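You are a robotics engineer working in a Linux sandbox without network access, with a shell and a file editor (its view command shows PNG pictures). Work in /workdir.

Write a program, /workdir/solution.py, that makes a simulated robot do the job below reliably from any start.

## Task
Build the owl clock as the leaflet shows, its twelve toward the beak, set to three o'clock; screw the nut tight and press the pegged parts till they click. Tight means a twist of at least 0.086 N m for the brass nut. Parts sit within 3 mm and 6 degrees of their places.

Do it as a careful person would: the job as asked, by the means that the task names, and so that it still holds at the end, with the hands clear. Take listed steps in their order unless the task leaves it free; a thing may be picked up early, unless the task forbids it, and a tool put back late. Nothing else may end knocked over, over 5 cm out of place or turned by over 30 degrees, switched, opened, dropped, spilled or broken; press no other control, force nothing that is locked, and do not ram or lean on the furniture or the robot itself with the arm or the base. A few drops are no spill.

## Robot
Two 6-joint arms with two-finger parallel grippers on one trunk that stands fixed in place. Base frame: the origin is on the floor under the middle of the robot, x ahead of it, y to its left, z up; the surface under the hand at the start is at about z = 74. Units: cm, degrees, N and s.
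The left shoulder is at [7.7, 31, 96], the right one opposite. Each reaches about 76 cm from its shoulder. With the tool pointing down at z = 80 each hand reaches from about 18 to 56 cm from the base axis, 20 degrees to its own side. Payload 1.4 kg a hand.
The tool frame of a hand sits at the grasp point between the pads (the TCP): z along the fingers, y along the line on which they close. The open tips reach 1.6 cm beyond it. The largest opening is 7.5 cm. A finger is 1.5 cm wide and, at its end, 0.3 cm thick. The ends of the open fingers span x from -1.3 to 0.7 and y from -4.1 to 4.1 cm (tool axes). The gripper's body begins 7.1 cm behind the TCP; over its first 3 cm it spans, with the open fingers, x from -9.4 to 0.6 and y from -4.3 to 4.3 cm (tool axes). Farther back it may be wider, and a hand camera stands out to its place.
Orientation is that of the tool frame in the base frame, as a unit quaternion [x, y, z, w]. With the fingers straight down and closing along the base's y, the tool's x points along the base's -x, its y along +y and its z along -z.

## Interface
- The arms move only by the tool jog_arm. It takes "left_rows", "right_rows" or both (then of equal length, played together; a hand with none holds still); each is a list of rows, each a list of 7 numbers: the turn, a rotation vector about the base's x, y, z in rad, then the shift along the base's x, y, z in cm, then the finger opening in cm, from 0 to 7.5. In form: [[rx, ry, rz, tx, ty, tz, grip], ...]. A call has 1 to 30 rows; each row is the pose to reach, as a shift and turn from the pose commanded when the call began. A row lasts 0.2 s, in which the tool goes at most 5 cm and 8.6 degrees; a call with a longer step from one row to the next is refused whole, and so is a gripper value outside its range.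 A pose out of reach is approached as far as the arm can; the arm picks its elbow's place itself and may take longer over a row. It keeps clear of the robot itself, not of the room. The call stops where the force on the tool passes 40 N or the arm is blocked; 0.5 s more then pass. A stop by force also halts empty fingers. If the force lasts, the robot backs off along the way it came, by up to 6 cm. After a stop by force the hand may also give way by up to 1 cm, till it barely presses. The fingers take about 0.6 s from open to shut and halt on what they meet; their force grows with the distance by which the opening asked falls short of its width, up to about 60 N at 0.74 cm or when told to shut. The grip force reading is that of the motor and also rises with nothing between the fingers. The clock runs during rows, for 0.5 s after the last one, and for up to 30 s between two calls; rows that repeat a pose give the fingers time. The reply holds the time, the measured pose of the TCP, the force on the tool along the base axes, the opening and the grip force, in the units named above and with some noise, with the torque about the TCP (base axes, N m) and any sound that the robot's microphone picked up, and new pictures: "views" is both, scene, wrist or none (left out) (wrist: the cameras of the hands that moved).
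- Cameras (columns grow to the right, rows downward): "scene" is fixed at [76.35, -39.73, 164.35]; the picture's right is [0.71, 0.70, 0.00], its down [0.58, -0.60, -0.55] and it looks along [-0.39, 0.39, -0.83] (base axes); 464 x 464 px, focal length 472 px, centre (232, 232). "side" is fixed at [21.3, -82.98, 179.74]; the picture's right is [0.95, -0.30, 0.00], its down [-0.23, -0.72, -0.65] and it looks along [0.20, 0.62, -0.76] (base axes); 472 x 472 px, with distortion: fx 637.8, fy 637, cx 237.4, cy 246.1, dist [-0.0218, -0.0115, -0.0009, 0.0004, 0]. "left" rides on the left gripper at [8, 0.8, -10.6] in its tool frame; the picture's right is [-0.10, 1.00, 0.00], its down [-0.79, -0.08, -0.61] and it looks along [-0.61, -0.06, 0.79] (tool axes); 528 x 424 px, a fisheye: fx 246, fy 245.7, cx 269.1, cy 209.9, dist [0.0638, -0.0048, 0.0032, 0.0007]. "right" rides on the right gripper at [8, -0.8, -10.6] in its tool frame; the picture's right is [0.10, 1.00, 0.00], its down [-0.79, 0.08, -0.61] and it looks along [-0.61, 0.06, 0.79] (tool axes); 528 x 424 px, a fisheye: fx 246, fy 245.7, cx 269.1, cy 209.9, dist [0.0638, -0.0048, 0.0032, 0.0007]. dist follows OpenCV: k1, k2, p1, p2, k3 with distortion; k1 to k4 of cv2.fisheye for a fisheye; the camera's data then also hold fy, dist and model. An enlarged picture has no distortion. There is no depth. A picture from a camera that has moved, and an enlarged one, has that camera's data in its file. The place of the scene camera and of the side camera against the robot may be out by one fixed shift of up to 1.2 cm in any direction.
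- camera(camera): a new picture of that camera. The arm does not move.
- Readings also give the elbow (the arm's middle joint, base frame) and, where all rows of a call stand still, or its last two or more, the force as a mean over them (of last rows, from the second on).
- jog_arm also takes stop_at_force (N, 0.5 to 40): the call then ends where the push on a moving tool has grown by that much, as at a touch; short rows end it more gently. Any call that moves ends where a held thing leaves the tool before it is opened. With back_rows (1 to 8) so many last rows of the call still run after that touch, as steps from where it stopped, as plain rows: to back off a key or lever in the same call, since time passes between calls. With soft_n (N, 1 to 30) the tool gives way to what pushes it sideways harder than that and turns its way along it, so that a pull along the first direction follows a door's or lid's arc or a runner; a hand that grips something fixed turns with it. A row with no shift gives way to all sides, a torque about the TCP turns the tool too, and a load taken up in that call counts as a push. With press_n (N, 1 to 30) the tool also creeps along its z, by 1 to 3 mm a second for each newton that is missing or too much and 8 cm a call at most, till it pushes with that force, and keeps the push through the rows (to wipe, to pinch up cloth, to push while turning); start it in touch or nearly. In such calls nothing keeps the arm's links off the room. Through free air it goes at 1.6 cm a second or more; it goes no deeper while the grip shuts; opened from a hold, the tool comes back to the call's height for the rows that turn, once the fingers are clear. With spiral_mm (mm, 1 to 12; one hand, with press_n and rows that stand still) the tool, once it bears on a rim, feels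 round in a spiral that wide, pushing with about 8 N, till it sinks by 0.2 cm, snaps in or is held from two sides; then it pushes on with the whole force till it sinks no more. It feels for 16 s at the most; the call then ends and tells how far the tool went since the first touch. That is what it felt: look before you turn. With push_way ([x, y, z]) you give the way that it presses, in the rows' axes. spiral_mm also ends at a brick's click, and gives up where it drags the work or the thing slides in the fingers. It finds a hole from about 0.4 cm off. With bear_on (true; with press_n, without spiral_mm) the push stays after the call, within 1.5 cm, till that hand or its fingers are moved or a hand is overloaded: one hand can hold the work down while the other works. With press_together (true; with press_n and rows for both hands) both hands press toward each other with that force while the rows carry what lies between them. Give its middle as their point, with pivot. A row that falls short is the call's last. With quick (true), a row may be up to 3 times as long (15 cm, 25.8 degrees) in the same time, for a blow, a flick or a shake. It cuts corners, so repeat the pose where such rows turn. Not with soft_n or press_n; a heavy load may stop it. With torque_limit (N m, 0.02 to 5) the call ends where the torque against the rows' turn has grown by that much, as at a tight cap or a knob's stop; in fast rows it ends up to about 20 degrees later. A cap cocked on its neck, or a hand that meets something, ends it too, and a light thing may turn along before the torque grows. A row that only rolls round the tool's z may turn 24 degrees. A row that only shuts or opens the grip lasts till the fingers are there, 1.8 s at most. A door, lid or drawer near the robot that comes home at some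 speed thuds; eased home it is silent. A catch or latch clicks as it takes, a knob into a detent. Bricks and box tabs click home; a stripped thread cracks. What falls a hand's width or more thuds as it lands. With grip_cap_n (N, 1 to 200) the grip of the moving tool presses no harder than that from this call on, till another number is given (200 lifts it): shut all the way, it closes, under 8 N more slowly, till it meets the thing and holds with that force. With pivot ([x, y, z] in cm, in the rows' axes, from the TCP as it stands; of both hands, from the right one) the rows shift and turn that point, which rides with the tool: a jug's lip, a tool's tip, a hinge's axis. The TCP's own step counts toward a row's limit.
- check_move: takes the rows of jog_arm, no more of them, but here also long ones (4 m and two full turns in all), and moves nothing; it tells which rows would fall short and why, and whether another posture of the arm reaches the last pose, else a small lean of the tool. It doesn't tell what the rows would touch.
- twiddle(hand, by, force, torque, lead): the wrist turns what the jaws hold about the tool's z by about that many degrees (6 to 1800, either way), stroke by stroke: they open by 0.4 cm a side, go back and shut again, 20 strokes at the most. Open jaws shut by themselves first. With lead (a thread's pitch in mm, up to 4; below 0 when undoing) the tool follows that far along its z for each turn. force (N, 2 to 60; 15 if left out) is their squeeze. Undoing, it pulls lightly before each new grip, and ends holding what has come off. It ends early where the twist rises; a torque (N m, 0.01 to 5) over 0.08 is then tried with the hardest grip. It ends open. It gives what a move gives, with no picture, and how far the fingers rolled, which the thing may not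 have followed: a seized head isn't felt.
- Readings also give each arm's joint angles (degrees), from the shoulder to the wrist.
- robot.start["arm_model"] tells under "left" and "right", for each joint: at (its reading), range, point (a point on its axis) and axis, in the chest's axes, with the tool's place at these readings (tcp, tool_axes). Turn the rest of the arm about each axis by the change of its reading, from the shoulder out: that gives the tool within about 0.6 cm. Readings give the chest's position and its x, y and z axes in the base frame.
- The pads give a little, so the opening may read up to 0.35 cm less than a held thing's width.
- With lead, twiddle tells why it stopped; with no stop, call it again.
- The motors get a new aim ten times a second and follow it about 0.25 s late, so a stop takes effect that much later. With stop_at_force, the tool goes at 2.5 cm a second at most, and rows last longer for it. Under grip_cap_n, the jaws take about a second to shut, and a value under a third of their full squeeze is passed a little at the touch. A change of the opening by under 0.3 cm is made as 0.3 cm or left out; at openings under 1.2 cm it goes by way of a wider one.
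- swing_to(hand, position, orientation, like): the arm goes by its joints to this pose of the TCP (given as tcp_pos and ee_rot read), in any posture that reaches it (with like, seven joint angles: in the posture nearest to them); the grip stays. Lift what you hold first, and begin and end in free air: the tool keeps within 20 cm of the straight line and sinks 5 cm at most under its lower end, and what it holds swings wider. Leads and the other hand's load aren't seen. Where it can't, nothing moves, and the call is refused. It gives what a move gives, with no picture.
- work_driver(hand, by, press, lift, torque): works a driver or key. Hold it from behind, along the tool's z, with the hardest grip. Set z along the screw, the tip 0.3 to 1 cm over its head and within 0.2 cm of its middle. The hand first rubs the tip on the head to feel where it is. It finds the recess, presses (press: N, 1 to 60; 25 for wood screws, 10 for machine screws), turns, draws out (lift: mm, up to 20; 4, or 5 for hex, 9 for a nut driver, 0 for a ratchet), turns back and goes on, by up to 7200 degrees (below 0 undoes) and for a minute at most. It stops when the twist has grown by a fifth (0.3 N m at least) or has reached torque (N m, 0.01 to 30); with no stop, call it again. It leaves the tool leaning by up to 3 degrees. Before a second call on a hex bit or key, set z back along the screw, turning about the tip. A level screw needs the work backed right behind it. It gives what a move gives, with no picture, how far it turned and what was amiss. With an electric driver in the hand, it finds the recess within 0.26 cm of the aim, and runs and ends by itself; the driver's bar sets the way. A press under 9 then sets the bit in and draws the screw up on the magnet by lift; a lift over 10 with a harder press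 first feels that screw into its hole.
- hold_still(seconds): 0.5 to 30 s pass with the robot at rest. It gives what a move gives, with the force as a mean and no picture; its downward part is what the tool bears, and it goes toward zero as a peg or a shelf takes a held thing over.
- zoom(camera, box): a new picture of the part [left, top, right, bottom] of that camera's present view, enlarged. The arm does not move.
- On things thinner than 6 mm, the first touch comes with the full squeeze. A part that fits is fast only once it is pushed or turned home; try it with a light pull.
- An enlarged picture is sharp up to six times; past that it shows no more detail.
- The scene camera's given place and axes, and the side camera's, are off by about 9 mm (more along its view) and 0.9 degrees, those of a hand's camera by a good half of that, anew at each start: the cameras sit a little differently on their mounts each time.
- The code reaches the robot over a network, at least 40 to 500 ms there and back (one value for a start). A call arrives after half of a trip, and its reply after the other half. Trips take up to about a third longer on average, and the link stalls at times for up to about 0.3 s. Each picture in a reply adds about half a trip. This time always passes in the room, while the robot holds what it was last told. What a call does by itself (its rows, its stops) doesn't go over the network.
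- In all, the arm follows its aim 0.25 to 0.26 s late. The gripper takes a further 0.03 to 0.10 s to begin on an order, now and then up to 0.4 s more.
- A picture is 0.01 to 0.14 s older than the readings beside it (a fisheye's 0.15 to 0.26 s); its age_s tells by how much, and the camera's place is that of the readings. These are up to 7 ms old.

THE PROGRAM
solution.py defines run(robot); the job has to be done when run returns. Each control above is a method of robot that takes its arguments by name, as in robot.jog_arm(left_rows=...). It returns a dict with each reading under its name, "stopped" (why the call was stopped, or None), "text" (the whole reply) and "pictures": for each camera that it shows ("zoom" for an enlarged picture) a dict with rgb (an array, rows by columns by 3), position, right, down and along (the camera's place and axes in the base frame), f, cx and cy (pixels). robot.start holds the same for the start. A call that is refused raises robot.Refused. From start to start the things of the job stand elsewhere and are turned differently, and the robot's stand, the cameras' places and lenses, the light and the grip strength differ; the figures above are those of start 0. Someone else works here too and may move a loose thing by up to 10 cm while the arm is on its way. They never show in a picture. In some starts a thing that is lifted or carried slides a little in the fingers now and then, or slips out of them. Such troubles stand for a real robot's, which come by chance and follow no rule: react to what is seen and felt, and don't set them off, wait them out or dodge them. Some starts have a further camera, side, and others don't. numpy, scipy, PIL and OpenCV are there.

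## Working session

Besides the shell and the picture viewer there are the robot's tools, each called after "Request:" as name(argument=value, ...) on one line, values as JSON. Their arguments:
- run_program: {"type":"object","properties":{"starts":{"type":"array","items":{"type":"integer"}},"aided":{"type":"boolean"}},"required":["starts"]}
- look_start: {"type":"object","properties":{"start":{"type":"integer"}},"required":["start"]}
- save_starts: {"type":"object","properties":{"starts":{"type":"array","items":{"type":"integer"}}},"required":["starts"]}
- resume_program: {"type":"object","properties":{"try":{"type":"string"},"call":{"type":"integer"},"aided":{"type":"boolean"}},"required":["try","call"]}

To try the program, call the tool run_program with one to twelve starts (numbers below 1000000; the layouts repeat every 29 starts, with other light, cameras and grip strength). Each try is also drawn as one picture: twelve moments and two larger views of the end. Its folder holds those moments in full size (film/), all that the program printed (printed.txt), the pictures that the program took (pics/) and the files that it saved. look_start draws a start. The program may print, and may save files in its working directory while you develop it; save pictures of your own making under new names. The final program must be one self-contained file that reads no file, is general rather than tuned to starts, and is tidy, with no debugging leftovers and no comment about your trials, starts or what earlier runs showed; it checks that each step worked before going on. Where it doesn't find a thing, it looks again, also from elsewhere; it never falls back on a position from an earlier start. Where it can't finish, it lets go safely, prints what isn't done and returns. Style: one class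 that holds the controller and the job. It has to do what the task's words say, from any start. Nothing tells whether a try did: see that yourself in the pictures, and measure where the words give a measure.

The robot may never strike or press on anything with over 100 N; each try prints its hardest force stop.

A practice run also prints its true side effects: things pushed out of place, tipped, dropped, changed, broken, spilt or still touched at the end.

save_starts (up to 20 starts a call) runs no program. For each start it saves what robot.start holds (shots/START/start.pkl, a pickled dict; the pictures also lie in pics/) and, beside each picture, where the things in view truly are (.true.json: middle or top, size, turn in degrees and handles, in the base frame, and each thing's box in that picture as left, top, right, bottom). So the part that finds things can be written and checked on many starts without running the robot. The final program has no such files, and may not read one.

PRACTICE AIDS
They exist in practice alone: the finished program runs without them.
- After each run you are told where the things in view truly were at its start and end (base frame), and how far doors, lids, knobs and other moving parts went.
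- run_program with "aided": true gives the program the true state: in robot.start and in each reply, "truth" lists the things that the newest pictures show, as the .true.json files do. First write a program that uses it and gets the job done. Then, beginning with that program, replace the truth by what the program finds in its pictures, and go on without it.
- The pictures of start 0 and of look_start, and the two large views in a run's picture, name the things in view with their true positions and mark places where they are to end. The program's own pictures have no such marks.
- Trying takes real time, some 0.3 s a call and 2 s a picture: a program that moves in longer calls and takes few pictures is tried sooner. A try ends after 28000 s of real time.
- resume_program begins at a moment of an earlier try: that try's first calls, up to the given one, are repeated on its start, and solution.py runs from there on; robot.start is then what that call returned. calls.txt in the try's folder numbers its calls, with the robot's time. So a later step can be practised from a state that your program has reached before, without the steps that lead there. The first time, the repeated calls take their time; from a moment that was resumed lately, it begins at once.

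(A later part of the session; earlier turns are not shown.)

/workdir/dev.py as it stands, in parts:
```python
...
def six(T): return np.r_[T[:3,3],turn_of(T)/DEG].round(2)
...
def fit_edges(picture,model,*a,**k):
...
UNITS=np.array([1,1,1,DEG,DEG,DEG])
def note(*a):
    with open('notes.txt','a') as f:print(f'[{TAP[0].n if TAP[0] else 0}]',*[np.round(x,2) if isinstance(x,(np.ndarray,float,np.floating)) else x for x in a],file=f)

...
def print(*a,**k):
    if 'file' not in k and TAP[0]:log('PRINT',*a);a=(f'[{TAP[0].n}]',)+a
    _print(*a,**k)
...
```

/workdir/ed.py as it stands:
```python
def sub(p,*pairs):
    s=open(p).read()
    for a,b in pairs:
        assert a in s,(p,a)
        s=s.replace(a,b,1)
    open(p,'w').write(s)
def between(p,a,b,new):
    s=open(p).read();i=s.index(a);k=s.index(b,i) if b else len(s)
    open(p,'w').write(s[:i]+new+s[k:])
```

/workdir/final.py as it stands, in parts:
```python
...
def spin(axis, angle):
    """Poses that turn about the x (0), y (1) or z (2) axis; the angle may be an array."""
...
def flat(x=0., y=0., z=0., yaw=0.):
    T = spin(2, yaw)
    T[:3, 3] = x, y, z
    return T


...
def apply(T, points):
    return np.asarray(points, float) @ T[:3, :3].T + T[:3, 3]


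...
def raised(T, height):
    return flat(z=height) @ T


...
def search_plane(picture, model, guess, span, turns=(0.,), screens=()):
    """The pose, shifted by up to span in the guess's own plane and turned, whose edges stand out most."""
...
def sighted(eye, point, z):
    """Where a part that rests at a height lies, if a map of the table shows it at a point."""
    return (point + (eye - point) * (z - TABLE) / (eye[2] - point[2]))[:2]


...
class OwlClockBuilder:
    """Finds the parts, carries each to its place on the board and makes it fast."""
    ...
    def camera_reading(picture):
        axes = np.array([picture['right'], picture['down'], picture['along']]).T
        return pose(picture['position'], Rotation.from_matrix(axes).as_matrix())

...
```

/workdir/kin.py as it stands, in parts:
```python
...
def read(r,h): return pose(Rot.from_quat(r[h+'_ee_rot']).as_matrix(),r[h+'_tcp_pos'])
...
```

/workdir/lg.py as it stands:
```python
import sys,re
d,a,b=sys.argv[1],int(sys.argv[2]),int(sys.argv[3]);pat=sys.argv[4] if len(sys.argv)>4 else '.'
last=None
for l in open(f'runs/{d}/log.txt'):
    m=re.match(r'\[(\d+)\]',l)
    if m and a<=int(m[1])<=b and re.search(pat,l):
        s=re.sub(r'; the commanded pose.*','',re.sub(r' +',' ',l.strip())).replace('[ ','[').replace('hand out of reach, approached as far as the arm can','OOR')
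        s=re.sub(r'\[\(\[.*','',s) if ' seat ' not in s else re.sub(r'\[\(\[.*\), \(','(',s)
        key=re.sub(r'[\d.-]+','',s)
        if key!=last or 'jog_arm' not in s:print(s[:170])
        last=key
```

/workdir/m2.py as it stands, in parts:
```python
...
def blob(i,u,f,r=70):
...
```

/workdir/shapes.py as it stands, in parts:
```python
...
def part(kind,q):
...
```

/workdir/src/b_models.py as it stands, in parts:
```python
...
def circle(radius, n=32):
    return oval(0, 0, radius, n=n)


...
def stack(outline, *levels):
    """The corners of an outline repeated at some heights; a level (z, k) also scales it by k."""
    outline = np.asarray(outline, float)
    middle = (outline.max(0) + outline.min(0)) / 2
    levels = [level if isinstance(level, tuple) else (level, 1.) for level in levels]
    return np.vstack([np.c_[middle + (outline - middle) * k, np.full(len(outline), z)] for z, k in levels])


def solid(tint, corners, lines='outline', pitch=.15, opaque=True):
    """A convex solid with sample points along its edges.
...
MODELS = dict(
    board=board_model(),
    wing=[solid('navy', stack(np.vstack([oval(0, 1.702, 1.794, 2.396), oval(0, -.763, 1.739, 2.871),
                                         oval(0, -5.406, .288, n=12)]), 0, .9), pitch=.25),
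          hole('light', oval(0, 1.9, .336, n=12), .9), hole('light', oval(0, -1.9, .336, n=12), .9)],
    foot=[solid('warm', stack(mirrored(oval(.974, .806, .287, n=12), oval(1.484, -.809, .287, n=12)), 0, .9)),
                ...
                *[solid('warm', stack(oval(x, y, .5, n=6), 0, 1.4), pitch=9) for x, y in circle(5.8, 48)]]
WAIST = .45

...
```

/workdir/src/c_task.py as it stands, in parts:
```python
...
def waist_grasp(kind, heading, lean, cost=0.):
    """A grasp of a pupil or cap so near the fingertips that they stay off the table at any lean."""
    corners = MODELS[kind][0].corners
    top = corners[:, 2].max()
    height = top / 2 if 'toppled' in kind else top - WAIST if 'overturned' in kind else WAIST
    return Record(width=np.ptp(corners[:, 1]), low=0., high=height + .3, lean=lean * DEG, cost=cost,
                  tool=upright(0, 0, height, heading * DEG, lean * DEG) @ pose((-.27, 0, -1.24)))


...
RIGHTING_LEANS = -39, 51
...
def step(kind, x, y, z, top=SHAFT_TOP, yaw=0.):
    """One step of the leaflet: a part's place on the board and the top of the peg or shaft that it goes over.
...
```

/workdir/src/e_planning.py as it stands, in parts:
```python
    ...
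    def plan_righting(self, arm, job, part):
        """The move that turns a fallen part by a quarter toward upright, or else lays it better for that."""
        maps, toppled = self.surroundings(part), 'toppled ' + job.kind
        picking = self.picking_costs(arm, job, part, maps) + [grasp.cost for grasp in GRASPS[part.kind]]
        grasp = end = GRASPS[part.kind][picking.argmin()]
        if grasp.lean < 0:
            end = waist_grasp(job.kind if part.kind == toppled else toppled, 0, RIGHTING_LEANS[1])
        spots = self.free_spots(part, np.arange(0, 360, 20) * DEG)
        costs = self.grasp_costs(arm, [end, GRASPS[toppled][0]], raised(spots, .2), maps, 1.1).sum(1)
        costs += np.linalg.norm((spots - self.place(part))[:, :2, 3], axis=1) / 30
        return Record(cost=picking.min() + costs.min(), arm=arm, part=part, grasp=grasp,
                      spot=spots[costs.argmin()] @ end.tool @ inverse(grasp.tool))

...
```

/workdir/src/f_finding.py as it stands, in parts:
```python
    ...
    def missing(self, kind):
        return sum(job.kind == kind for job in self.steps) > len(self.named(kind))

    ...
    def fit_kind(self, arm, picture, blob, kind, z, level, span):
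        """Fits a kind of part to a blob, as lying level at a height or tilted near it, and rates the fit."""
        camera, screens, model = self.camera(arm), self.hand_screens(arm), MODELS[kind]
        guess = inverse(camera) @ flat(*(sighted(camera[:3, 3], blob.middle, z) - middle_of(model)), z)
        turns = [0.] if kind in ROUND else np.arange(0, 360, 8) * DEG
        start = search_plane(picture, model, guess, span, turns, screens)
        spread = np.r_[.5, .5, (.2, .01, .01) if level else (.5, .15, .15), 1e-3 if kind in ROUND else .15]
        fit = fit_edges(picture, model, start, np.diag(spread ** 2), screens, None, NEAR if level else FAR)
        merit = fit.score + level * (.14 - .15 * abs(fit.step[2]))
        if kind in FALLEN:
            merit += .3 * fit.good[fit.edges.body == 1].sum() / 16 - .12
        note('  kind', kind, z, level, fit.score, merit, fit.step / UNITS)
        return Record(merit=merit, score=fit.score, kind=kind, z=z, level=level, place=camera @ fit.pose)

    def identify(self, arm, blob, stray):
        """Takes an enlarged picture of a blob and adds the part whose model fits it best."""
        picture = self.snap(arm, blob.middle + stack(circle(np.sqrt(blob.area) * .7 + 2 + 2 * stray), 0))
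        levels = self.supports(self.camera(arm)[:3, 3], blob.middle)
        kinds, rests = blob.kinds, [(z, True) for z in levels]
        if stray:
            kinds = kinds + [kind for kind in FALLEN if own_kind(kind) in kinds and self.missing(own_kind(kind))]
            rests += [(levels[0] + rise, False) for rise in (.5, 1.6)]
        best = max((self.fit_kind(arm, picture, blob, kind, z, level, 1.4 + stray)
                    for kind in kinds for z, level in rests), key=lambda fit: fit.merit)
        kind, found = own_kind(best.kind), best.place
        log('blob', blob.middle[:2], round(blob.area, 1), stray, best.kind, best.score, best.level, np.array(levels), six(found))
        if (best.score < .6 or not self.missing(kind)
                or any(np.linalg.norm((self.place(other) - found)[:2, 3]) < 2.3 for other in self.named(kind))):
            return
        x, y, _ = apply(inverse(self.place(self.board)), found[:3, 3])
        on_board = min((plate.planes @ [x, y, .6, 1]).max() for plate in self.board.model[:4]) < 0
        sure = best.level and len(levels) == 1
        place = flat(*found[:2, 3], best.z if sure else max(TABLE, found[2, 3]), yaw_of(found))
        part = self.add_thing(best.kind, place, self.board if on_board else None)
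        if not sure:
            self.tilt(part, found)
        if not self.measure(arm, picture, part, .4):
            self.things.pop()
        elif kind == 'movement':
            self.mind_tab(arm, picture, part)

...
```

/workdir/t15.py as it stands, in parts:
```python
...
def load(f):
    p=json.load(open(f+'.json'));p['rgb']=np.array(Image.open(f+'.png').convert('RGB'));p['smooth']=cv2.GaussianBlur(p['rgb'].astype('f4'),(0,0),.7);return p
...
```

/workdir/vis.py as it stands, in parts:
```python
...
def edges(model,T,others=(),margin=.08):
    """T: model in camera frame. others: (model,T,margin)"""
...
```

View /workdir/tmp/m.png

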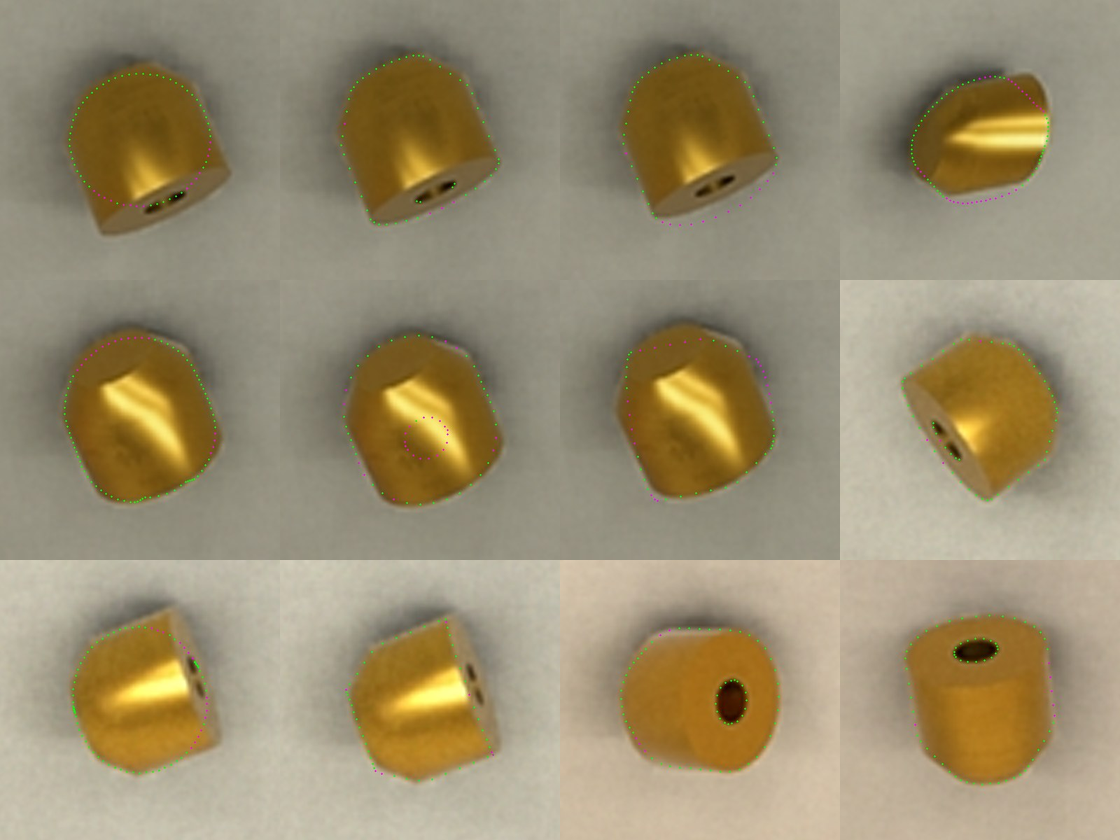

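```bash
cd /workdir; cp -r src tmp/src035; cat > tmp/e1.py <<'EOF'
import sys; sys.path.insert(0,'/workdir')
from ed import *
between('src/b_models.py','WAIST = .45','\x00' ,'') if False else None
s=open('src/b_models.py').read()
i=s.index('WAIST = .45')
s=s[:i]+'''WAIST, BORES = .45, dict(pupil=.435, cap=.2)
# The ways in which a pupil or cap may come to rest, with the degrees by which its dome has turned toward x.
FALLEN = {'toppled pupil': 90, 'overturned pupil': 180, 'toppled cap': 90, 'tipped cap': 129, 'overturned cap': 180}
ROUND, POINTERS = ('eye', 'pupil', 'nut', 'cap', 'overturned pupil', 'overturned cap'), ('hour', 'minute')


def own_kind(kind):
    """The kind of part, however it lies."""
    return kind.split()[-1]


def resting(kind):
    """The pose of a pupil or cap that rests, upright or fallen, with its waist over the origin."""
    T = spin(1, FALLEN.get(kind, 0) * DEG) @ flat(z=-WAIST)
    return raised(T, -apply(T, MODELS[own_kind(kind)][0].corners)[:, 2].min())


def fallen_model(kind):
    (body,), bore = MODELS[own_kind(kind)], stack(circle(BORES[own_kind(kind)], 16), -.02, -.01)
    return [solid(body.tint, apply(resting(kind), body.corners)),
            solid('shade', apply(resting(kind), bore), pitch=.1, opaque=False)]


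MODELS |= {kind: fallen_model(kind) for kind in FALLEN}


'''
open('src/b_models.py','w').write(s)
sub('src/c_task.py',('''    corners = MODELS[kind][0].corners
    top = corners[:, 2].max()
    height = top / 2 if 'toppled' in kind else top - WAIST if 'overturned' in kind else WAIST
    return Record(width=np.ptp(corners[:, 1]), low=0., high=height + .3, lean=lean * DEG, cost=cost,
''','''    height, width = apply(resting(kind), [0, 0, WAIST])[2], np.ptp(MODELS[kind][0].corners[:, 1])
    return Record(width=width, low=0., high=height + .3, lean=lean * DEG, cost=cost,
'''))
sub('src/e_planning.py',("end = waist_grasp(job.kind if part.kind == toppled else toppled, 0, RIGHTING_LEANS[1])","end = waist_grasp(toppled if part.kind in ROUND else job.kind, 0, RIGHTING_LEANS[1])"))
sub('src/f_finding.py',('''        turns = [0.] if kind in ROUND else np.arange(0, 360, 8) * DEG
        start = search_plane(picture, model, guess, span, turns, screens)
        spread = np.r_[.5, .5, (.2, .01, .01) if level else (.5, .15, .15), 1e-3 if kind in ROUND else .15]
        fit = fit_edges(picture, model, start, np.diag(spread ** 2), screens, None, NEAR if level else FAR)
        merit = fit.score + level * (.14 - .15 * abs(fit.step[2]))
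        if kind in FALLEN:
            merit += .3 * fit.good[fit.edges.body == 1].sum() / 16 - .12
        note('  kind', kind, z, level, fit.score, merit, fit.step / UNITS)
        return Record(merit=merit, score=fit.score, kind=kind, z=z, level=level, place=camera @ fit.pose)
''','''        turns = np.zeros(1) if kind in ROUND else np.arange(0, 360, 8) * DEG
        spread = np.r_[.5, .5, (.2, .01, .01) if level else (.5, .15, .15), 1e-3 if kind in ROUND else .15]
        fits = []
        for sector in turns.reshape(5 if kind in FALLEN and kind not in ROUND else 1, -1):
            start = search_plane(picture, model, guess, span, sector, screens)
            fit = fit_edges(picture, model, start, np.diag(spread ** 2), screens, None, NEAR if level else FAR)
            sunk = max(0, TABLE - apply(camera @ fit.pose, model[0].corners)[:, 2].min())
            merit = fit.score + (.14 - .15 * abs(fit.step[2]) if level else -.3 * sunk)
            if kind in FALLEN:
                merit += .3 * fit.good[fit.edges.body == 1].sum() / 16 - .12
            fits.append(Record(merit=merit, score=fit.score, kind=kind, z=z, level=level, place=camera @ fit.pose))
            note('  kind', kind, z, level, fit.score, merit, fit.step / UNITS)
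        return max(fits, key=lambda fit: fit.merit)
'''),('''        if stray:
            kinds = kinds + [kind for kind in FALLEN if own_kind(kind) in kinds and self.missing(own_kind(kind))]
            rests''','''        if self.lost_at is not None:
            kinds = kinds + [kind for kind in FALLEN if own_kind(kind) in kinds and self.missing(own_kind(kind))]
        if stray:
            rests'''))
EOF
python tmp/e1.py; tail -c 300 src/b_models.py | cat -A | tail -5; grep -h "blob" runs/03[0-5]_*/log.txt | grep -E " False (cap|pupil) " | awk '{for(i=1;i<=NF;i++) if($i=="cap"||$i=="pupil") print $i,$(i+1)}' | sort | uniq -c | awk '{printf "%s:%s x%s  ",$2,$3,$1}'
cat > t23.py <<'EOF'
from dev import *
import sys
# refit stored fallen-cap pictures with every hypothesis, from the level guess of the stored fit
for f in sys.argv[1:]:
    pic,kind,args,k=pickle.load(open(f,'rb'));pic['rgb']=cv2.imdecode(pic['rgb'],1);pic['smooth']=cv2.GaussianBlur(pic['rgb'].astype('f4'),(0,0),.7)
    cam=OwlClockBuilder.camera_reading(pic);P=cam@args[0];eye=cam[:3,3];mid=apply(P,MODELS[kind][0].middle)
    class J(OwlClockBuilder):
        def __init__(s):pass
        def camera(s,arm):return cam
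        def hand_screens(s,arm):return []
    j=J();blob=Record(middle=np.r_[sighted(eye,mid,TABLE+.5-(mid[2]-TABLE))[:2],TABLE+.5]);blob.middle=eye+(mid-eye)*(eye[2]-74.5)/(eye[2]-mid[2])
    own=own_kind(kind);out=[]
    for kd in [own]+[x for x in FALLEN if own_kind(x)==own]:
        for z,l in ((74,True),(74.5,False)):
            r=j.fit_kind(None,pic,blob,kd,z,l,2.4);out.append((round(r.merit,2),round(r.score,2),kd,l,six(r.place)[[2,5]].tolist()))
    print(f[5:],sorted(out)[::-1][:3])
EOF
python t23.py runs/035_start32/fits/0{109,126,158}_cap.pk2 runs/035_start37/fits/0{156,178,118}_cap.pk2 runs/035_start40/fits/0{124,141,160,181,229,251,278}_cap.pk2; rm -f notes.txt
```

```text
$
$
MODELS |= {kind: fallen_model(kind) for kind in FALLEN}$
$
$
cap:0.6 x1  cap:1.0 x20  pupil:0.21 x1  pupil:0.27 x1  pupil:0.87 x1  pupil:0.92 x5  pupil:0.94 x4  pupil:0.95 x1  pupil:0.96 x2  pupil:0.98 x1  pupil:0.99 x2  pupil:1.0 x25  035_start32/fits/0109_cap.pk2 [(np.float64(1.02), np.float64(0.95), 'overturned cap', False, [74.35, 0.0]), (np.float64(0.8), np.float64(0.92), 'tipped cap', False, [74.11, -140.34]), (np.float64(0.79), np.float64(0.78), 'toppled cap', True, [73.93, -140.35])]
035_start32/fits/0126_cap.pk2 [(np.float64(0.97), np.float64(1.0), 'toppled cap', True, [74.34, -139.99]), (np.float64(0.88), np.float64(1.0), 'toppled cap', False, [74.47, -140.35]), (np.float64(0.81), np.float64(0.91), 'overturned cap', False, [74.52, 0.0])]
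035_start32/fits/0158_cap.pk2 [(np.float64(0.93), np.float64(1.0), 'toppled cap', True, [74.57, -55.98]), (np.float64(0.88), np.float64(1.0), 'toppled cap', False, [74.8, -55.79]), (np.float64(0.88), np.float64(1.0), 'tipped cap', False, [74.9, -24.93])]
035_start37/fits/0156_cap.pk2 [(np.float64(0.87), np.float64(0.9), 'tipped cap', True, [73.69, 128.6]), (np.float64(0.8), np.float64(0.93), 'overturned cap', False, [73.71, 0.0]), (np.float64(0.71), np.float64(0.74), 'toppled cap', True, [73.68, 135.07])]
035_start37/fits/0178_cap.pk2 [(np.float64(0.7), np.float64(0.72), 'toppled cap', True, [73.71, -65.44]), (np.float64(0.64), np.float64(0.56), 'tipped cap', True, [73.99, -72.73]), (np.float64(0.6), np.float64(0.9), 'toppled cap', False, [73.47, -66.26])]
035_start37/fits/0118_cap.pk2 [(np.float64(1.02), np.float64(0.95), 'cap', True, [73.55, 0.0]), (np.float64(0.94), np.float64(0.87), 'tipped cap', True, [73.99, -0.31]), (np.float64(0.9), np.float64(0.94), 'overturned cap', True, [73.63, 0.0])]
035_start40/fits/0124_cap.pk2 [(np.float64(1.25), np.float64(0.9), 'tipped cap', True, [74.01, -49.74]), (np.float64(1.11), np.float64(0.9), 'toppled cap', False, [74.29, -48.11]), (np.float64(1.11), np.float64(0.9), 'tipped cap', False, [74.22, -18.45])]
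035_start40/fits/0141_cap.pk2 [(np.float64(1.26), np.float64(0.93), 'toppled cap', True, [74.14, 12.9]), (np.float64(1.14), np.float64(0.93), 'toppled cap', False, [74.24, 12.74]), (np.float64(1.13), np.float64(0.91), 'tipped cap', False, [74.32, 11.01])]
035_start40/fits/0160_cap.pk2 [(np.float64(0.89), np.float64(0.88), 'toppled cap', True, [73.95, 114.94]), (np.float64(0.78), np.float64(0.9), 'toppled cap', False, [74.03, 114.82]), (np.float64(0.68), np.float64(0.71), 'tipped cap', True, [73.66, 18.69])]
035_start40/fits/0181_cap.pk2 [(np.float64(1.13), np.float64(1.0), 'cap', True, [74.04, 0.0]), (np.float64(1.0), np.float64(1.0), 'cap', False, [74.13, -0.0]), (np.float64(0.98), np.float64(1.0), 'overturned cap', True, [73.77, 0.0])]
035_start40/fits/0229_cap.pk2 [(np.float64(0.84), np.float64(0.96), 'tipped cap', False, [74.52, -77.59]), (np.float64(0.81), np.float64(0.81), 'tipped cap', True, [74.13, 51.9]), (np.float64(0.74), np.float64(0.74), 'cap', False, [74.62, 0.0])]
035_start40/fits/0251_cap.pk2 [(np.float64(0.99), np.float64(1.0), 'toppled cap', True, [74.21, 138.49]), (np.float64(0.88), np.float64(1.0), 'toppled cap', False, [74.08, 138.23]), (np.float64(0.86), np.float64(0.98), 'tipped cap', False, [74.18, 125.73])]
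035_start40/fits/0278_cap.pk2 [(np.float64(1.13), np.float64(1.0), 'cap', True, [74.04, -0.0]), (np.float64(0.98), np.float64(1.0), 'overturned cap', True, [73.72, -0.0]), (np.float64(0.98), np.float64(1.0), 'cap', False, [73.98, 0.0])]
```

```bash
cd /workdir; python - <<'EOF'
import sys; sys.path.insert(0,'/workdir')
from ed import *
sub('src/f_finding.py',('''                    for kind in kinds for z, level in rests), key=lambda fit: fit.merit)''','''                    for kind in kinds for z, level in rests if level or kind not in FALLEN), key=lambda fit: fit.merit)'''))
EOF
python build.py; cp devsol.py solution.py
```

```text
unused globals []
lines 2201 long []
```

Request:
run_program(starts=[41,43,35,30,34,37,40,42], aided=true)

```text
start 41: the program ran to its end; ended at 1455 s after 762 calls; force stops 0; side effects: none; picture: runs/036_start41/film.png
truly, at the start (base frame, cm): owl board middle [47.0, 5.1, 75.4], turned 1.0 degrees; clock face middle [52.2, 37.9, 74.7], turned -155.0 degrees; eye disc middle [69.0, -16.6, 74.4], turned -10.0 degrees; eye disc middle [64.1, -6.5, 74.4], turned -64.0 degrees; clock movement middle [37.2, 29.9, 76.6], turned 9.0 degrees; brass nut middle [32.2, 37.8, 74.4], turned 171.0 degrees; hour hand middle [39.2, 51.7, 74.4], turned -135.0 degrees; minute hand middle [30.4, 19.9, 74.4], turned -30.0 degrees; centre cap middle [37.6, 22.4, 74.5], turned 95.0 degrees; owl wing middle [37.2, -36.0, 74.4], turned 102.0 degrees; owl pupil middle [39.4, -27.9, 74.7], turned -76.0 degrees; owl foot middle [38.4, -22.3, 74.5], turned -60.0 degrees; owl wing middle [68.6, -32.9, 74.4], turned -145.0 degrees; owl pupil middle [34.0, -15.1, 74.7], turned 34.0 degrees; owl foot middle [48.2, -16.0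, 74.5], turned -87.0 degrees; owl beak middle [47.9, -22.8, 74.6], turned 16.0 degrees
truly, at the end (base frame, cm): owl board middle [47.0, 5.1, 75.4], turned 1.0 degrees; clock face middle [47.2, 1.0, 77.5], turned 2.0 degrees; eye disc middle [43.2, 12.5, 75.7], turned -9.0 degrees; eye disc middle [50.4, 12.7, 75.7], turned -72.0 degrees; clock movement middle [47.1, 1.8, 77.8], turned 2.0 degrees; brass nut middle [47.1, 1.1, 77.6], turned -142.0 degrees; hour hand middle [48.5, 1.1, 78.5], turned 1.0 degrees; minute hand middle [47.1, 3.2, 79.4], turned 1.0 degrees; centre cap middle [47.1, 1.1, 80.4], turned 172.0 degrees; owl wing middle [55.9, 1.2, 75.7], turned 2.0 degrees; owl pupil middle [43.2, 12.5, 76.8], turned -72.0 degrees; owl foot middle [50.7, -7.3, 75.7], turned 2.0 degrees; owl wing middle [38.3, 0.8, 75.7], turned 2.0 degrees; owl pupil middle [50.4, 12.7, 76.8], turned 95.0 degrees; owl foot middle [43.9, -7.4, 75.7], turned 1.0 degrees; owl beak middle [46.9, 8.9, 75.8], turned 1.0 degrees
[760] The owl clock is built.
[762] END {'wing': [[1.2, 1.0], [1.2, 1.0]], 'foot': [[1.2, 1.0], [1.2, 0.0]], 'beak': [[1.2, 0.0]], 'eye': [[1.2, -10.0], [1.2, -73.0]], 'pupil': [[2.1, -73.0], [2.1, 94.0]], 'movement': [[1.2, 1.0]], 'face': [[2.8, 1.0]], 'nut': [[3.2, -143.0]], 'hour': [[4.1, -90.0]], 'minute': [[5.0, 0.0]], 'cap': [[5.8, 171.0]]}

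start 43: the program ran to its end; ended at 578 s after 341 calls; force stops 3, the hardest at 40 N; side effects: none; picture: runs/036_start43/film.png
truly, at the start (base frame, cm): owl board middle [39.0, 10.0, 75.4], turned -90.0 degrees; clock face middle [44.2, 30.7, 74.7], turned 2.0 degrees; eye disc middle [40.9, -11.0, 74.4], turned 149.0 degrees; eye disc middle [38.0, -20.3, 74.4], turned 133.0 degrees; clock movement middle [30.7, 35.9, 76.6], turned 113.0 degrees; brass nut middle [42.6, 47.3, 74.4], turned -133.0 degrees; hour hand middle [34.8, 47.4, 74.4], turned 73.0 degrees; minute hand middle [57.4, 43.0, 74.4], turned -28.0 degrees; centre cap middle [33.8, 28.2, 74.5], turned -65.0 degrees; owl wing middle [35.1, -36.9, 74.4], turned 26.0 degrees; owl pupil middle [48.8, -15.5, 74.7], turned -116.0 degrees; owl foot middle [24.8, -11.1, 74.5], turned 108.0 degrees; owl wing middle [58.1, -12.7, 74.4], turned -177.0 degrees; owl pupil middle [58.8, -23.9, 74.7], turned 15.0 degrees; owl foot middle [33.4, -8.0, 74.5], turned 173.0 degrees; owl beak middle [30.5, -27.4, 74.6], turned 123.0 degrees
truly, at the end (base frame, cm): owl board middle [38.9, 10.2, 75.4], turned -91.0 degrees; clock face middle [44.2, 30.7, 74.7], turned 2.0 degrees; eye disc middle [40.9, -11.0, 74.4], turned 149.0 degrees; eye disc middle [38.0, -20.3, 74.4], turned 133.0 degrees; clock movement middle [30.7, 35.9, 76.6], turned 113.0 degrees; brass nut middle [42.6, 47.3, 74.4], turned -133.0 degrees; hour hand middle [34.8, 47.4, 74.4], turned 73.0 degrees; minute hand middle [57.4, 43.0, 74.4], turned -28.0 degrees; centre cap middle [33.8, 28.2, 74.5], turned -65.0 degrees; owl wing middle [34.7, 1.5, 75.7], turned -91.0 degrees; owl pupil middle [48.8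, -15.5, 74.7], turned -116.0 degrees; owl foot middle [24.8, -11.1, 74.5], turned 108.0 degrees; owl wing middle [35.1, 19.1, 75.7], turned -91.0 degrees; owl pupil middle [58.8, -23.9, 74.7], turned 15.0 degrees; owl foot middle [26.4, 7.1, 75.8], turned -94.0 degrees; owl beak middle [30.5, -27.4, 74.6], turned 123.0 degrees
[232] Setback: the hand was stopped on its way.
[252] Setback: the hand was stopped on its way.
[338] Giving up: the hand was stopped on its way. Not done: foot, foot, beak, eye, eye, pupil, pupil, movement, face, nut, hour, minute, cap.
[341] END {'wing': [[1.2, 0.0], [1.2, 0.0]], 'foot': [[1.3, -3.0]], 'beak': [], 'eye': [], 'pupil': [], 'movement': [], 'face': [], 'nut': [], 'hour': [], 'minute': [], 'cap': []}

start 35: the program ran to its end; ended at 2160 s after 1004 calls; force stops 0; side effects: none; picture: runs/036_start35/film.png
truly, at the start (base frame, cm): owl board middle [46.5, 8.4, 75.4], turned -84.0 degrees; clock face middle [54.6, 34.9, 74.7], turned -174.0 degrees; eye disc middle [37.2, -33.6, 74.4], turned -153.0 degrees; eye disc middle [50.5, -21.1, 74.4], turned 118.0 degrees; clock movement middle [41.1, 34.2, 76.6], turned 90.0 degrees; brass nut middle [36.2, 45.1, 74.4], turned -20.0 degrees; hour hand middle [49.1, 62.1, 74.4], turned 155.0 degrees; minute hand middle [39.7, 27.2, 74.4], turned -138.0 degrees; centre cap middle [54.2, 44.2, 74.5], turned -47.0 degrees; owl wing middle [49.8, -12.6, 74.4], turned -97.0 degrees; owl pupil middle [52.3, -31.1, 74.7], turned -90.0 degrees; owl foot middle [59.9, -11.8, 74.5], turned 91.0 degrees; owl wing middle [66.2, -23.2, 74.4], turned -180.0 degrees; owl pupil middle [65.2, -4.9, 74.7], turned -17.0 degrees; owl foot middle [36.6, -22.6, 74.5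], turned -71.0 degrees; owl beak middle [38.2, -8.5, 74.6], turned 28.0 degrees
truly, at the end (base frame, cm): owl board middle [46.4, 8.4, 75.4], turned -84.0 degrees; clock face middle [42.4, 8.0, 77.5], turned -85.0 degrees; eye disc middle [53.6, 12.7, 75.7], turned -86.0 degrees; eye disc middle [54.3, 5.5, 75.7], turned 168.0 degrees; clock movement middle [43.2, 8.0, 77.8], turned -84.0 degrees; brass nut middle [42.5, 8.0, 77.6], turned 22.0 degrees; hour hand middle [42.6, 6.6, 78.5], turned -83.0 degrees; minute hand middle [44.6, 8.2, 79.4], turned -84.0 degrees; centre cap middle [42.5, 8.0, 80.4], turned 32.0 degrees; owl wing middle [43.3, -0.8, 75.7], turned -84.0 degrees; owl pupil middle [54.3, 5.5, 76.8], turned -66.0 degrees; owl foot middle [33.7, 10.5, 75.7], turned -85.0 degrees; owl wing middle [41.5, 16.7, 75.7], turned -84.0 degrees; owl pupil middle [53.6, 12.7, 76.8], turned -51.0 degrees; owl foot middle [34.4, 3.7, 75.7], turned -84.0 degrees; owl beak middle [50.2, 8.7, 75.8], turned -84.0 degrees
[507] Setback: the pupil has not gone onto its peg.
[567] Setback: the fingers have missed the movement.
[575] Setback: the fingers have missed the movement.
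[577] Setback: the movement lies a little elsewhere.
[652] Setback: the movement has left the fingers.
[1002] The owl clock is built.
[1004] END {'wing': [[1.2, 0.0], [1.2, 0.0]], 'foot': [[1.2, -1.0], [1.2, 0.0]], 'beak': [[1.2, 0.0]], 'eye': [[1.2, -2.0], [1.2, -108.0]], 'pupil': [[2.1, 18.0], [2.1, 33.0]], 'movement': [[1.2, 0.0]], 'face': [[2.8, -1.0]], 'nut': [[3.2, 106.0]], 'hour': [[4.1, -89.0]], 'minute': [[5.0, 0.0]], 'cap': [[5.8, 116.0]]}

start 30: the program ran to its end; ended at 1722 s after 797 calls; force stops 0; side effects: none; picture: runs/036_start30/film.png
truly, at the start (base frame, cm): owl board middle [53.4, 12.1, 75.4], turned -84.0 degrees; clock face middle [53.0, 42.1, 74.7], turned -84.0 degrees; eye disc middle [66.6, -9.4, 74.4], turned 117.0 degrees; eye disc middle [49.1, -7.2, 74.4], turned -80.0 degrees; clock movement middle [41.2, 49.8, 76.6], turned 17.0 degrees; brass nut middle [38.2, 37.0, 74.4], turned -80.0 degrees; hour hand middle [50.1, 56.3, 74.4], turned 164.0 degrees; minute hand middle [70.0, 33.4, 74.4], turned 103.0 degrees; centre cap middle [30.7, 43.0, 74.5], turned 28.0 degrees; owl wing middle [39.3, -15.0, 74.4], turned 170.0 degrees; owl pupil middle [47.8, -17.6, 74.7], turned 21.0 degrees; owl foot middle [48.8, -35.2, 74.5], turned 152.0 degrees; owl wing middle [37.3, -31.6, 74.4], turned -86.0 degrees; owl pupil middle [32.3, -17.6, 74.7], turned 38.0 degrees; owl foot middle [57.3, -6.5, 74.5], turned -89.0 degrees; owl beak middle [54.4, -28.7, 74.6], turned 134.0 degrees
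truly, at the end (base frame, cm): owl board middle [53.4, 12.0, 75.4], turned -84.0 degrees; clock face middle [49.5, 11.5, 77.5], turned -84.0 degrees; eye disc middle [60.5, 16.4, 75.7], turned 161.0 degrees; eye disc middle [61.3, 9.2, 75.7], turned -75.0 degrees; clock movement middle [50.2, 11.7, 77.8], turned -84.0 degrees; brass nut middle [49.5, 11.6, 77.6], turned -22.0 degrees; hour hand middle [49.6, 10.2, 78.5], turned -83.0 degrees; minute hand middle [51.6, 11.8, 79.4], turned -84.0 degrees; centre cap middle [49.5, 11.6, 80.4], turned 114.0 degrees; owl wing middle [48.4, 20.3, 75.7], turned -84.0 degrees; owl pupil middle [60.5, 16.4, 76.8], turned 65.0 degrees; owl foot middle [41.4, 7.3, 75.7], turned -84.0 degrees; owl wing middle [50.3, 2.8, 75.7], turned -84.0 degrees; owl pupil middle [61.3, 9.2, 76.8], turned 134.0 degrees; owl foot middle [40.7, 14.1, 75.7], turned -83.0 degrees; owl beak middle [57.2, 12.4, 75.8], turned -84.0 degrees
[320] Setback: the eye has not gone onto its peg.
[517] Setback: the face has left the fingers.
[795] The owl clock is built.
[797] END {'wing': [[1.2, 0.0], [1.2, 0.0]], 'foot': [[1.2, 0.0], [1.2, 1.0]], 'beak': [[1.2, 0.0]], 'eye': [[1.2, -115.0], [1.2, 9.0]], 'pupil': [[2.1, 149.0], [2.1, -142.0]], 'movement': [[1.2, 0.0]], 'face': [[2.8, 0.0]], 'nut': [[3.2, 62.0]], 'hour': [[4.1, -89.0]], 'minute': [[5.0, 0.0]], 'cap': [[5.8, -162.0]]}

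start 34: the program ran to its end; ended at 1749 s after 941 calls; force stops 0; side effects: none; picture: runs/036_start34/film.png
truly, at the start (base frame, cm): owl board middle [43.2, 20.2, 75.4], turned -91.0 degrees; clock face middle [44.3, 42.8, 74.7], turned -74.0 degrees; eye disc middle [29.8, -11.9, 74.4], turned 67.0 degrees; eye disc middle [55.3, -7.3, 74.4], turned -86.0 degrees; clock movement middle [56.1, 64.8, 76.6], turned 111.0 degrees; brass nut middle [55.1, 48.3, 74.4], turned -47.0 degrees; hour hand middle [30.9, 62.0, 74.4], turned 72.0 degrees; minute hand middle [30.7, 38.1, 74.4], turned 125.0 degrees; centre cap middle [57.6, 43.0, 74.5], turned -112.0 degrees; owl wing middle [57.3, 1.1, 74.4], turned -104.0 degrees; owl pupil middle [38.9, 3.0, 74.7], turned -124.0 degrees; owl foot middle [41.0, -16.9, 74.5], turned -48.0 degrees; owl wing middle [66.2, -6.5, 74.4], turned 94.0 degrees; owl pupil middle [47.1, -7.4, 74.7], turned 140.0 degrees; owl foot middle [35.5, -28.2, 74.5], turned 114.0 degrees; owl beak middle [32.2, 0.0, 74.6], turned 85.0 degrees
truly, at the end (base frame, cm): owl board middle [43.7, 19.9, 75.4], turned -90.0 degrees; clock face middle [39.7, 19.9, 77.5], turned -92.0 degrees; eye disc middle [51.2, 16.3, 75.7], turned -23.0 degrees; eye disc middle [51.2, 23.5, 75.7], turned -41.0 degrees; clock movement middle [40.4, 19.9, 77.8], turned -91.0 degrees; brass nut middle [39.7, 19.9, 77.6], turned 101.0 degrees; hour hand middle [39.7, 18.6, 78.5], turned -90.0 degrees; minute hand middle [41.8, 19.9, 79.4], turned -91.0 degrees; centre cap middle [39.7, 19.9, 80.3], turned 112.0 degrees; owl wing middle [39.6, 11.1, 75.7], turned -90.0 degrees; owl pupil middle [51.2, 16.3, 76.8], turned 145.0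 degrees; owl foot middle [31.3, 23.4, 75.7], turned -90.0 degrees; owl wing middle [39.6, 28.7, 75.7], turned -90.0 degrees; owl pupil middle [51.2, 23.5, 76.8], turned 50.0 degrees; owl foot middle [31.2, 16.6, 75.7], turned -91.0 degrees; owl beak middle [47.5, 19.9, 75.8], turned -90.0 degrees
[563] Setback: the movement does not find its peg.
[938] The owl clock is built.
[941] END {'wing': [[1.2, 0.0], [1.2, 0.0]], 'foot': [[1.2, 0.0], [1.2, -1.0]], 'beak': [[1.2, 0.0]], 'eye': [[1.2, 67.0], [1.2, 49.0]], 'pupil': [[2.1, -125.0], [2.1, 140.0]], 'movement': [[1.2, -1.0]], 'face': [[2.8, -2.0]], 'nut': [[3.2, -169.0]], 'hour': [[4.1, -90.0]], 'minute': [[5.0, -1.0]], 'cap': [[5.8, -158.0]]}

start 37: the program ran to its end; ended at 1812 s after 839 calls; force stops 0; side effects: none; picture: runs/036_start37/film.png
truly, at the start (base frame, cm): owl board middle [50.8, 14.0, 75.4], turned -85.0 degrees; clock face middle [66.2, 36.7, 74.7], turned -110.0 degrees; eye disc middle [48.9, -30.3, 74.4], turned -22.0 degrees; eye disc middle [41.5, -3.8, 74.4], turned -170.0 degrees; clock movement middle [44.7, 57.2, 76.6], turned -153.0 degrees; brass nut middle [42.5, 32.7, 74.4], turned 8.0 degrees; hour hand middle [65.0, 49.4, 74.4], turned 48.0 degrees; minute hand middle [46.2, 42.4, 74.4], turned 104.0 degrees; centre cap middle [51.3, 37.8, 74.5], turned 18.0 degrees; owl wing middle [60.4, -5.4, 74.4], turned -114.0 degrees; owl pupil middle [49.0, -19.0, 74.7], turned -10.0 degrees; owl foot middle [30.9, 7.3, 74.5], turned 44.0 degrees; owl wing middle [62.3, -15.7, 74.4], turned 64.0 degrees; owl pupil middle [41.2, -16.9, 74.7], turned -89.0 degrees; owl foot middle [35.3, -20.1, 74.5], turned 147.0 degrees; owl beak middle [36.9, -10.1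, 74.6], turned -116.0 degrees
truly, at the end (base frame, cm): owl board middle [50.9, 14.0, 75.4], turned -85.0 degrees; clock face middle [47.0, 13.6, 77.5], turned -84.0 degrees; eye disc middle [58.1, 18.2, 75.7], turned 26.0 degrees; eye disc middle [58.7, 11.0, 75.7], turned 164.0 degrees; clock movement middle [47.7, 13.7, 77.8], turned -85.0 degrees; brass nut middle [47.0, 13.7, 77.6], turned 69.0 degrees; hour hand middle [47.1, 12.3, 78.5], turned -84.0 degrees; minute hand middle [49.1, 13.8, 79.4], turned -86.0 degrees; centre cap middle [47.0, 13.7, 80.4], turned -67.0 degrees; owl wing middle [46.1, 22.4, 75.7], turned -85.0 degrees; owl pupil middle [58.1, 18.2, 76.8], turned 37.0 degrees; owl foot middle [38.8, 9.6, 75.7], turned -85.0 degrees; owl wing middle [47.6, 4.9, 75.7], turned -84.0 degrees; owl pupil middle [58.7, 11.1, 76.8], turned -36.0 degrees; owl foot middle [38.3, 16.3, 75.7], turned -85.0 degrees; owl beak middle [54.7, 14.3, 75.8], turned -86.0 degrees
[163] Setback: the wing has left the fingers.
[698] Setback: the hour has gone from under the hand.
[837] The owl clock is built.
[839] END {'wing': [[1.2, 0.0], [1.2, 1.0]], 'foot': [[1.2, 0.0], [1.2, 0.0]], 'beak': [[1.2, -1.0]], 'eye': [[1.2, 111.0], [1.2, -111.0]], 'pupil': [[2.1, 122.0], [2.1, 49.0]], 'movement': [[1.2, 0.0]], 'face': [[2.8, 1.0]], 'nut': [[3.2, 154.0]], 'hour': [[4.1, -89.0]], 'minute': [[5.0, -1.0]], 'cap': [[5.8, 18.0]]}

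start 40: the program ran to its end; ended at 1508 s after 802 calls; force stops 0; side effects: none; picture: runs/036_start40/film.png
truly, at the start (base frame, cm): owl board middle [49.0, 5.0, 75.4], turned -90.0 degrees; clock face middle [47.4, 29.1, 74.7], turned -104.0 degrees; eye disc middle [69.6, 15.1, 74.4], turned 124.0 degrees; eye disc middle [69.9, -39.2, 74.4], turned 160.0 degrees; clock movement middle [44.4, 51.6, 76.6], turned 43.0 degrees; brass nut middle [32.6, 21.0, 74.4], turned -132.0 degrees; hour hand middle [34.5, 42.2, 74.4], turned 38.0 degrees; minute hand middle [57.8, 28.1, 74.4], turned 14.0 degrees; centre cap middle [73.8, 23.6, 74.5], turned 147.0 degrees; owl wing middle [52.2, -14.0, 74.4], turned -76.0 degrees; owl pupil middle [37.6, -21.1, 74.7], turned -175.0 degrees; owl foot middle [42.8, -11.1, 74.5], turned -72.0 degrees; owl wing middle [55.1, -27.9, 74.4], turned 44.0 degrees; owl pupil middle [66.3, -16.9, 74.7], turned 91.0 degrees; owl foot middle [37.4, -32.0, 74.5], turned 144.0 degrees; owl beak middle [41.3, -39.2, 74.6], turned -111.0 degrees
truly, at the end (base frame, cm): owl board middle [48.9, 5.0, 75.4], turned -90.0 degrees; clock face middle [44.9, 4.9, 77.5], turned -88.0 degrees; eye disc middle [56.4, 1.4, 75.7], turned 101.0 degrees; eye disc middle [56.4, 8.6, 75.7], turned -94.0 degrees; clock movement middle [45.6, 5.0, 77.8], turned -90.0 degrees; brass nut middle [44.9, 5.0, 77.6], turned -82.0 degrees; hour hand middle [44.9, 3.6, 78.5], turned -89.0 degrees; minute hand middle [47.0, 5.0, 79.4], turned -90.0 degrees; centre cap middle [44.9, 5.0, 80.4], turned 52.0 degrees; owl wing middle [44.8, -3.8, 75.7], turned -90.0 degrees; owl pupil middle [56.4, 1.4, 76.8], turned -145.0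 degrees; owl foot middle [36.4, 8.4, 75.7], turned -90.0 degrees; owl wing middle [44.8, 13.8, 75.7], turned -90.0 degrees; owl pupil middle [56.4, 8.6, 76.8], turned 105.0 degrees; owl foot middle [36.5, 1.6, 75.7], turned -90.0 degrees; owl beak middle [52.7, 5.0, 75.8], turned -90.0 degrees
[402] Setback: the pupil has gone from under the hand.
[800] The owl clock is built.
[802] END {'wing': [[1.2, 0.0], [1.2, 0.0]], 'foot': [[1.2, 0.0], [1.2, 0.0]], 'beak': [[1.2, 0.0]], 'eye': [[1.2, -169.0], [1.2, -4.0]], 'pupil': [[2.1, -55.0], [2.1, -165.0]], 'movement': [[1.2, 0.0]], 'face': [[2.8, 2.0]], 'nut': [[3.2, 8.0]], 'hour': [[4.1, -89.0]], 'minute': [[5.0, 0.0]], 'cap': [[5.8, 142.0]]}

start 42: the program ran to its end; ended at 1489 s after 798 calls; force stops 0; side effects: none; picture: runs/036_start42/film.png
truly, at the start (base frame, cm): owl board middle [44.9, 18.3, 75.4], turned -79.0 degrees; clock face middle [65.2, 47.8, 74.7], turned 40.0 degrees; eye disc middle [55.9, -15.3, 74.4], turned -98.0 degrees; eye disc middle [36.2, -22.9, 74.4], turned 103.0 degrees; clock movement middle [47.7, 64.0, 76.6], turned 57.0 degrees; brass nut middle [29.0, 37.1, 74.4], turned -163.0 degrees; hour hand middle [39.4, 54.5, 74.4], turned 100.0 degrees; minute hand middle [44.5, 42.1, 74.4], turned 83.0 degrees; centre cap middle [48.8, 56.1, 74.5], turned 113.0 degrees; owl wing middle [55.8, -7.0, 74.4], turned -105.0 degrees; owl pupil middle [49.2, -25.3, 74.7], turned 25.0 degrees; owl foot middle [46.1, -31.8, 74.5], turned -126.0 degrees; owl wing middle [39.9, -13.4, 74.4], turned 44.0 degrees; owl pupil middle [55.4, 0.1, 74.7], turned 37.0 degrees; owl foot middle [30.3, -6.3, 74.5], turned 126.0 degrees; owl beak middle [43.4, -0.8, 74.6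], turned -53.0 degrees
truly, at the end (base frame, cm): owl board middle [45.2, 18.2, 75.4], turned -78.0 degrees; clock face middle [41.3, 17.5, 77.5], turned -76.0 degrees; eye disc middle [51.8, 23.3, 75.7], turned 154.0 degrees; eye disc middle [53.3, 16.2, 75.7], turned 179.0 degrees; clock movement middle [42.0, 17.6, 77.8], turned -78.0 degrees; brass nut middle [41.3, 17.4, 77.6], turned -109.0 degrees; hour hand middle [41.6, 16.1, 78.5], turned -78.0 degrees; minute hand middle [43.3, 17.8, 79.4], turned -79.0 degrees; centre cap middle [41.3, 17.4, 80.4], turned -26.0 degrees; owl wing middle [39.4, 26.0, 75.7], turned -78.0 degrees; owl pupil middle [53.3, 16.2, 76.8], turned 99.0 degrees; owl foot middle [32.3, 19.0, 75.7], turned -78.0 degrees; owl wing middle [43.0, 8.8, 75.7], turned -79.0 degrees; owl pupil middle [51.8, 23.3, 76.8], turned -55.0 degrees; owl foot middle [33.7, 12.4, 75.7], turned -79.0 degrees; owl beak middle [48.9, 19.0, 75.8], turned -78.0 degrees
[796] The owl clock is built.
[798] END {'wing': [[1.2, 0.0], [1.2, -1.0]], 'foot': [[1.2, 0.0], [1.2, -1.0]], 'beak': [[1.2, 0.0]], 'eye': [[1.2, -128.0], [1.2, -103.0]], 'pupil': [[2.1, 177.0], [2.1, 23.0]], 'movement': [[1.2, 0.0]], 'face': [[2.8, 2.0]], 'nut': [[3.2, -31.0]], 'hour': [[4.1, -90.0]], 'minute': [[5.0, -1.0]], 'cap': [[5.8, 52.0]]}
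```

```bash
cd /workdir; python lg.py 036_start43 190 345 | head -90
```

```text
[190] gap 3.55 3.66
[193] lifted [-0.01 -0.31 -0.03 -0.19 -0.11 0.43] [-0.01 -0.31 -0.04 -0.53 -0.08 0.45] [(0.92, 108)]
[200] dip foot 0 0 [-0.05 -0.02] 0 0.69
[202] push 5 [1.5 -2.3 7. ] 77.02
[203] push 9 [0.5 -2.3 11.9] 76.99
[204] jog_arm None | left OOR: row 4 (row 4: the arm would meet the robot's body; short by 0.3 cm and 0.0 degrees)
[204] push 13 [1.3 -1.6 14.4] 76.93
[207] on peg? foot (0.77, 128) 0.04 0.82 0.3
[210] surprise board 57.3 0.78 137 [-0.21 -0. 0.02 -0.02 0.07 -0.63]
[211] seat foot 1.0 [0. -0.01 0.07 -0.05 0.11 -6.91] 0.08 [([3.55, -8.04, 1.3, -6.0], 0)]
[220] gripping at [-0.1 -0.16 -0. 0.14 -0.13 -0.01]
[221] gap 3.54 3.66
[222] true up -2.84 
[224] true up 0.1 
[226] push 5 [0.9 -0.3 9.5] 76.99
[227] push 9 [1.6 -0.9 14.4] 76.94
[228] push 13 [0.7 -0.2 16. ] 76.9
[229] jog_arm None | left OOR: row 2 (row 2: the arm would meet the robot's body; short by 0.4 cm and 0.0 degrees)
[229] push 17 [-0.1 0.4 15.4] 76.9
[232] jog_arm stopped in row 1 (left hand): the force on the tool passed its limit at 40 N (the readings are from after the stop)
[232] PRINT Setback: the hand was stopped on its way.
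[234] seat foot 1.0 [-0.01 -0.02 0.14 -0.01 -0.06 -2. ] 0.02 [([3.53, -8.04, 1.3, -2.0], 0)]
[243] gripping at [0.05 -0.03 0.18 -0.08 -0.04 -0.21]
[244] gap 3.56 3.66
[245] true up 0.44 
[247] push 5 [-0.2 0.9 7.5] 76.81
[248] push 9 [-0.5 0. 12.3] 76.79
[249] jog_arm None | left OOR: row 3 (row 3: the arm would meet the robot's body; short by 0.5 cm and 1.0 degrees)
[249] push 13 [1.2 -1.5 13.8] 76.79
[252] jog_arm stopped in row 1 (left hand): the force on the tool passed its limit at 40 N (the readings are from after the stop)
[252] PRINT Setback: the hand was stopped on its way.
[254] seat foot 1.0 [-0.04 0.01 0.07 -0.04 -0.02 -2.5 ] 0.08 [([3.53, -8.04, 1.3, -2.0], 0)]
[262] gripping at [-0. -0.09 -0.04 0.2 -0.25 -0.11]
[263] gap 3.54 3.66
[264] true up 0.11 
[266] push 5 [2.3 -2.6 9.8] 77.02
[267] push 9 [0.6 -0.9 13.1] 77.0
[268] jog_arm None | left OOR: row 3 (row 3: the arm would meet the robot's body; short by 0.4 cm and 0.0 degrees)
[268] push 13 [1.6 -1.4 14. ] 76.93
[273] surprise board 39.93 0.78 135 [-0.22 0.03 0.05 0.03 0.09 -0.35]
[274] seat foot 1.0 [0.01 -0.02 0.18 -0. 0.08 -6.77] -0.01 [([3.46, -8.04, 1.3, -7.0], 0)]
[283] gripping at [-0.06 -0.06 -0.06 0.18 -0.19 -0.05]
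[284] gap 3.54 3.66
[285] true up 3.62 
[287] true up 0.06 
[289] push 5 [0.6 -0.9 7. ] 77.04
[290] push 9 [1.4 -0.2 11.6] 77.04
[291] jog_arm None | left OOR: row 4 (row 4: the arm would meet the robot's body; short by 0.5 cm and 1.0 degrees)
[291] push 13 [0.7 0.3 13.4] 77.01
[297] seat foot 1.0 [0.07 0.03 0.14 -0.25 0.24 -6.97] 0.06 [([3.46, -8.04, 1.3, -7.0], 0)]
[305] gripping at [-0.05 0.06 -0. 0.03 -0.04 -0.12]
[306] gap 3.56 3.66
[307] true up 6.04 
[309] true up 0.04 
[311] push 5 [1.3 -0.7 9.2] 76.96
[312] push 9 [0.7 -0.7 11.9] 76.9
[313] jog_arm None | left OOR: row 3 (row 3: the arm would meet the robot's body; short by 0.4 cm and 0.0 degrees)
[313] push 13 [2.2 -0.6 14.8] 76.87
[319] seat foot 1.0 [-0.03 -0.01 0.1 -0.07 0.02 -6.98] 0.07 [([3.26, -8.15, 1.3, -7.0], 0)]
[327] gripping at [0.04 0.01 0.19 -0.25 0.07 -0.06]
[328] gap 3.56 3.66
[329] true up 5.91 
[331] true up 0.22 
[333] push 5 [-0.3 -0.8 9.6] 76.8
[334] push 9 [0.2 -1.2 12.2] 76.78
[335] jog_arm None | left OOR: row 2 (row 2: the arm would meet the robot's body; short by 0.3 cm and 0.0 degrees)
[335] push 13 [1. -0.9 12.6] 76.78
[338] jog_arm stopped in row 1 (left hand): the force on the tool passed its limit at 40 N (the readings are from after the stop)
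[338] PRINT Giving up: the hand was stopped on its way. Not done: foot, foot, beak, eye, eye, pupil, pupil, movement, face, nut, hour, minute, cap.
[341] PRINT END {'wing': [[1.2, 0.0], [1.2, 0.0]], 'foot': [[1.3, -3.0]], 'beak': [], 'eye': [], 'pupil': [], 'movement': [], 'face': [], 'nut': [], 'hour': [], 'minute':
```

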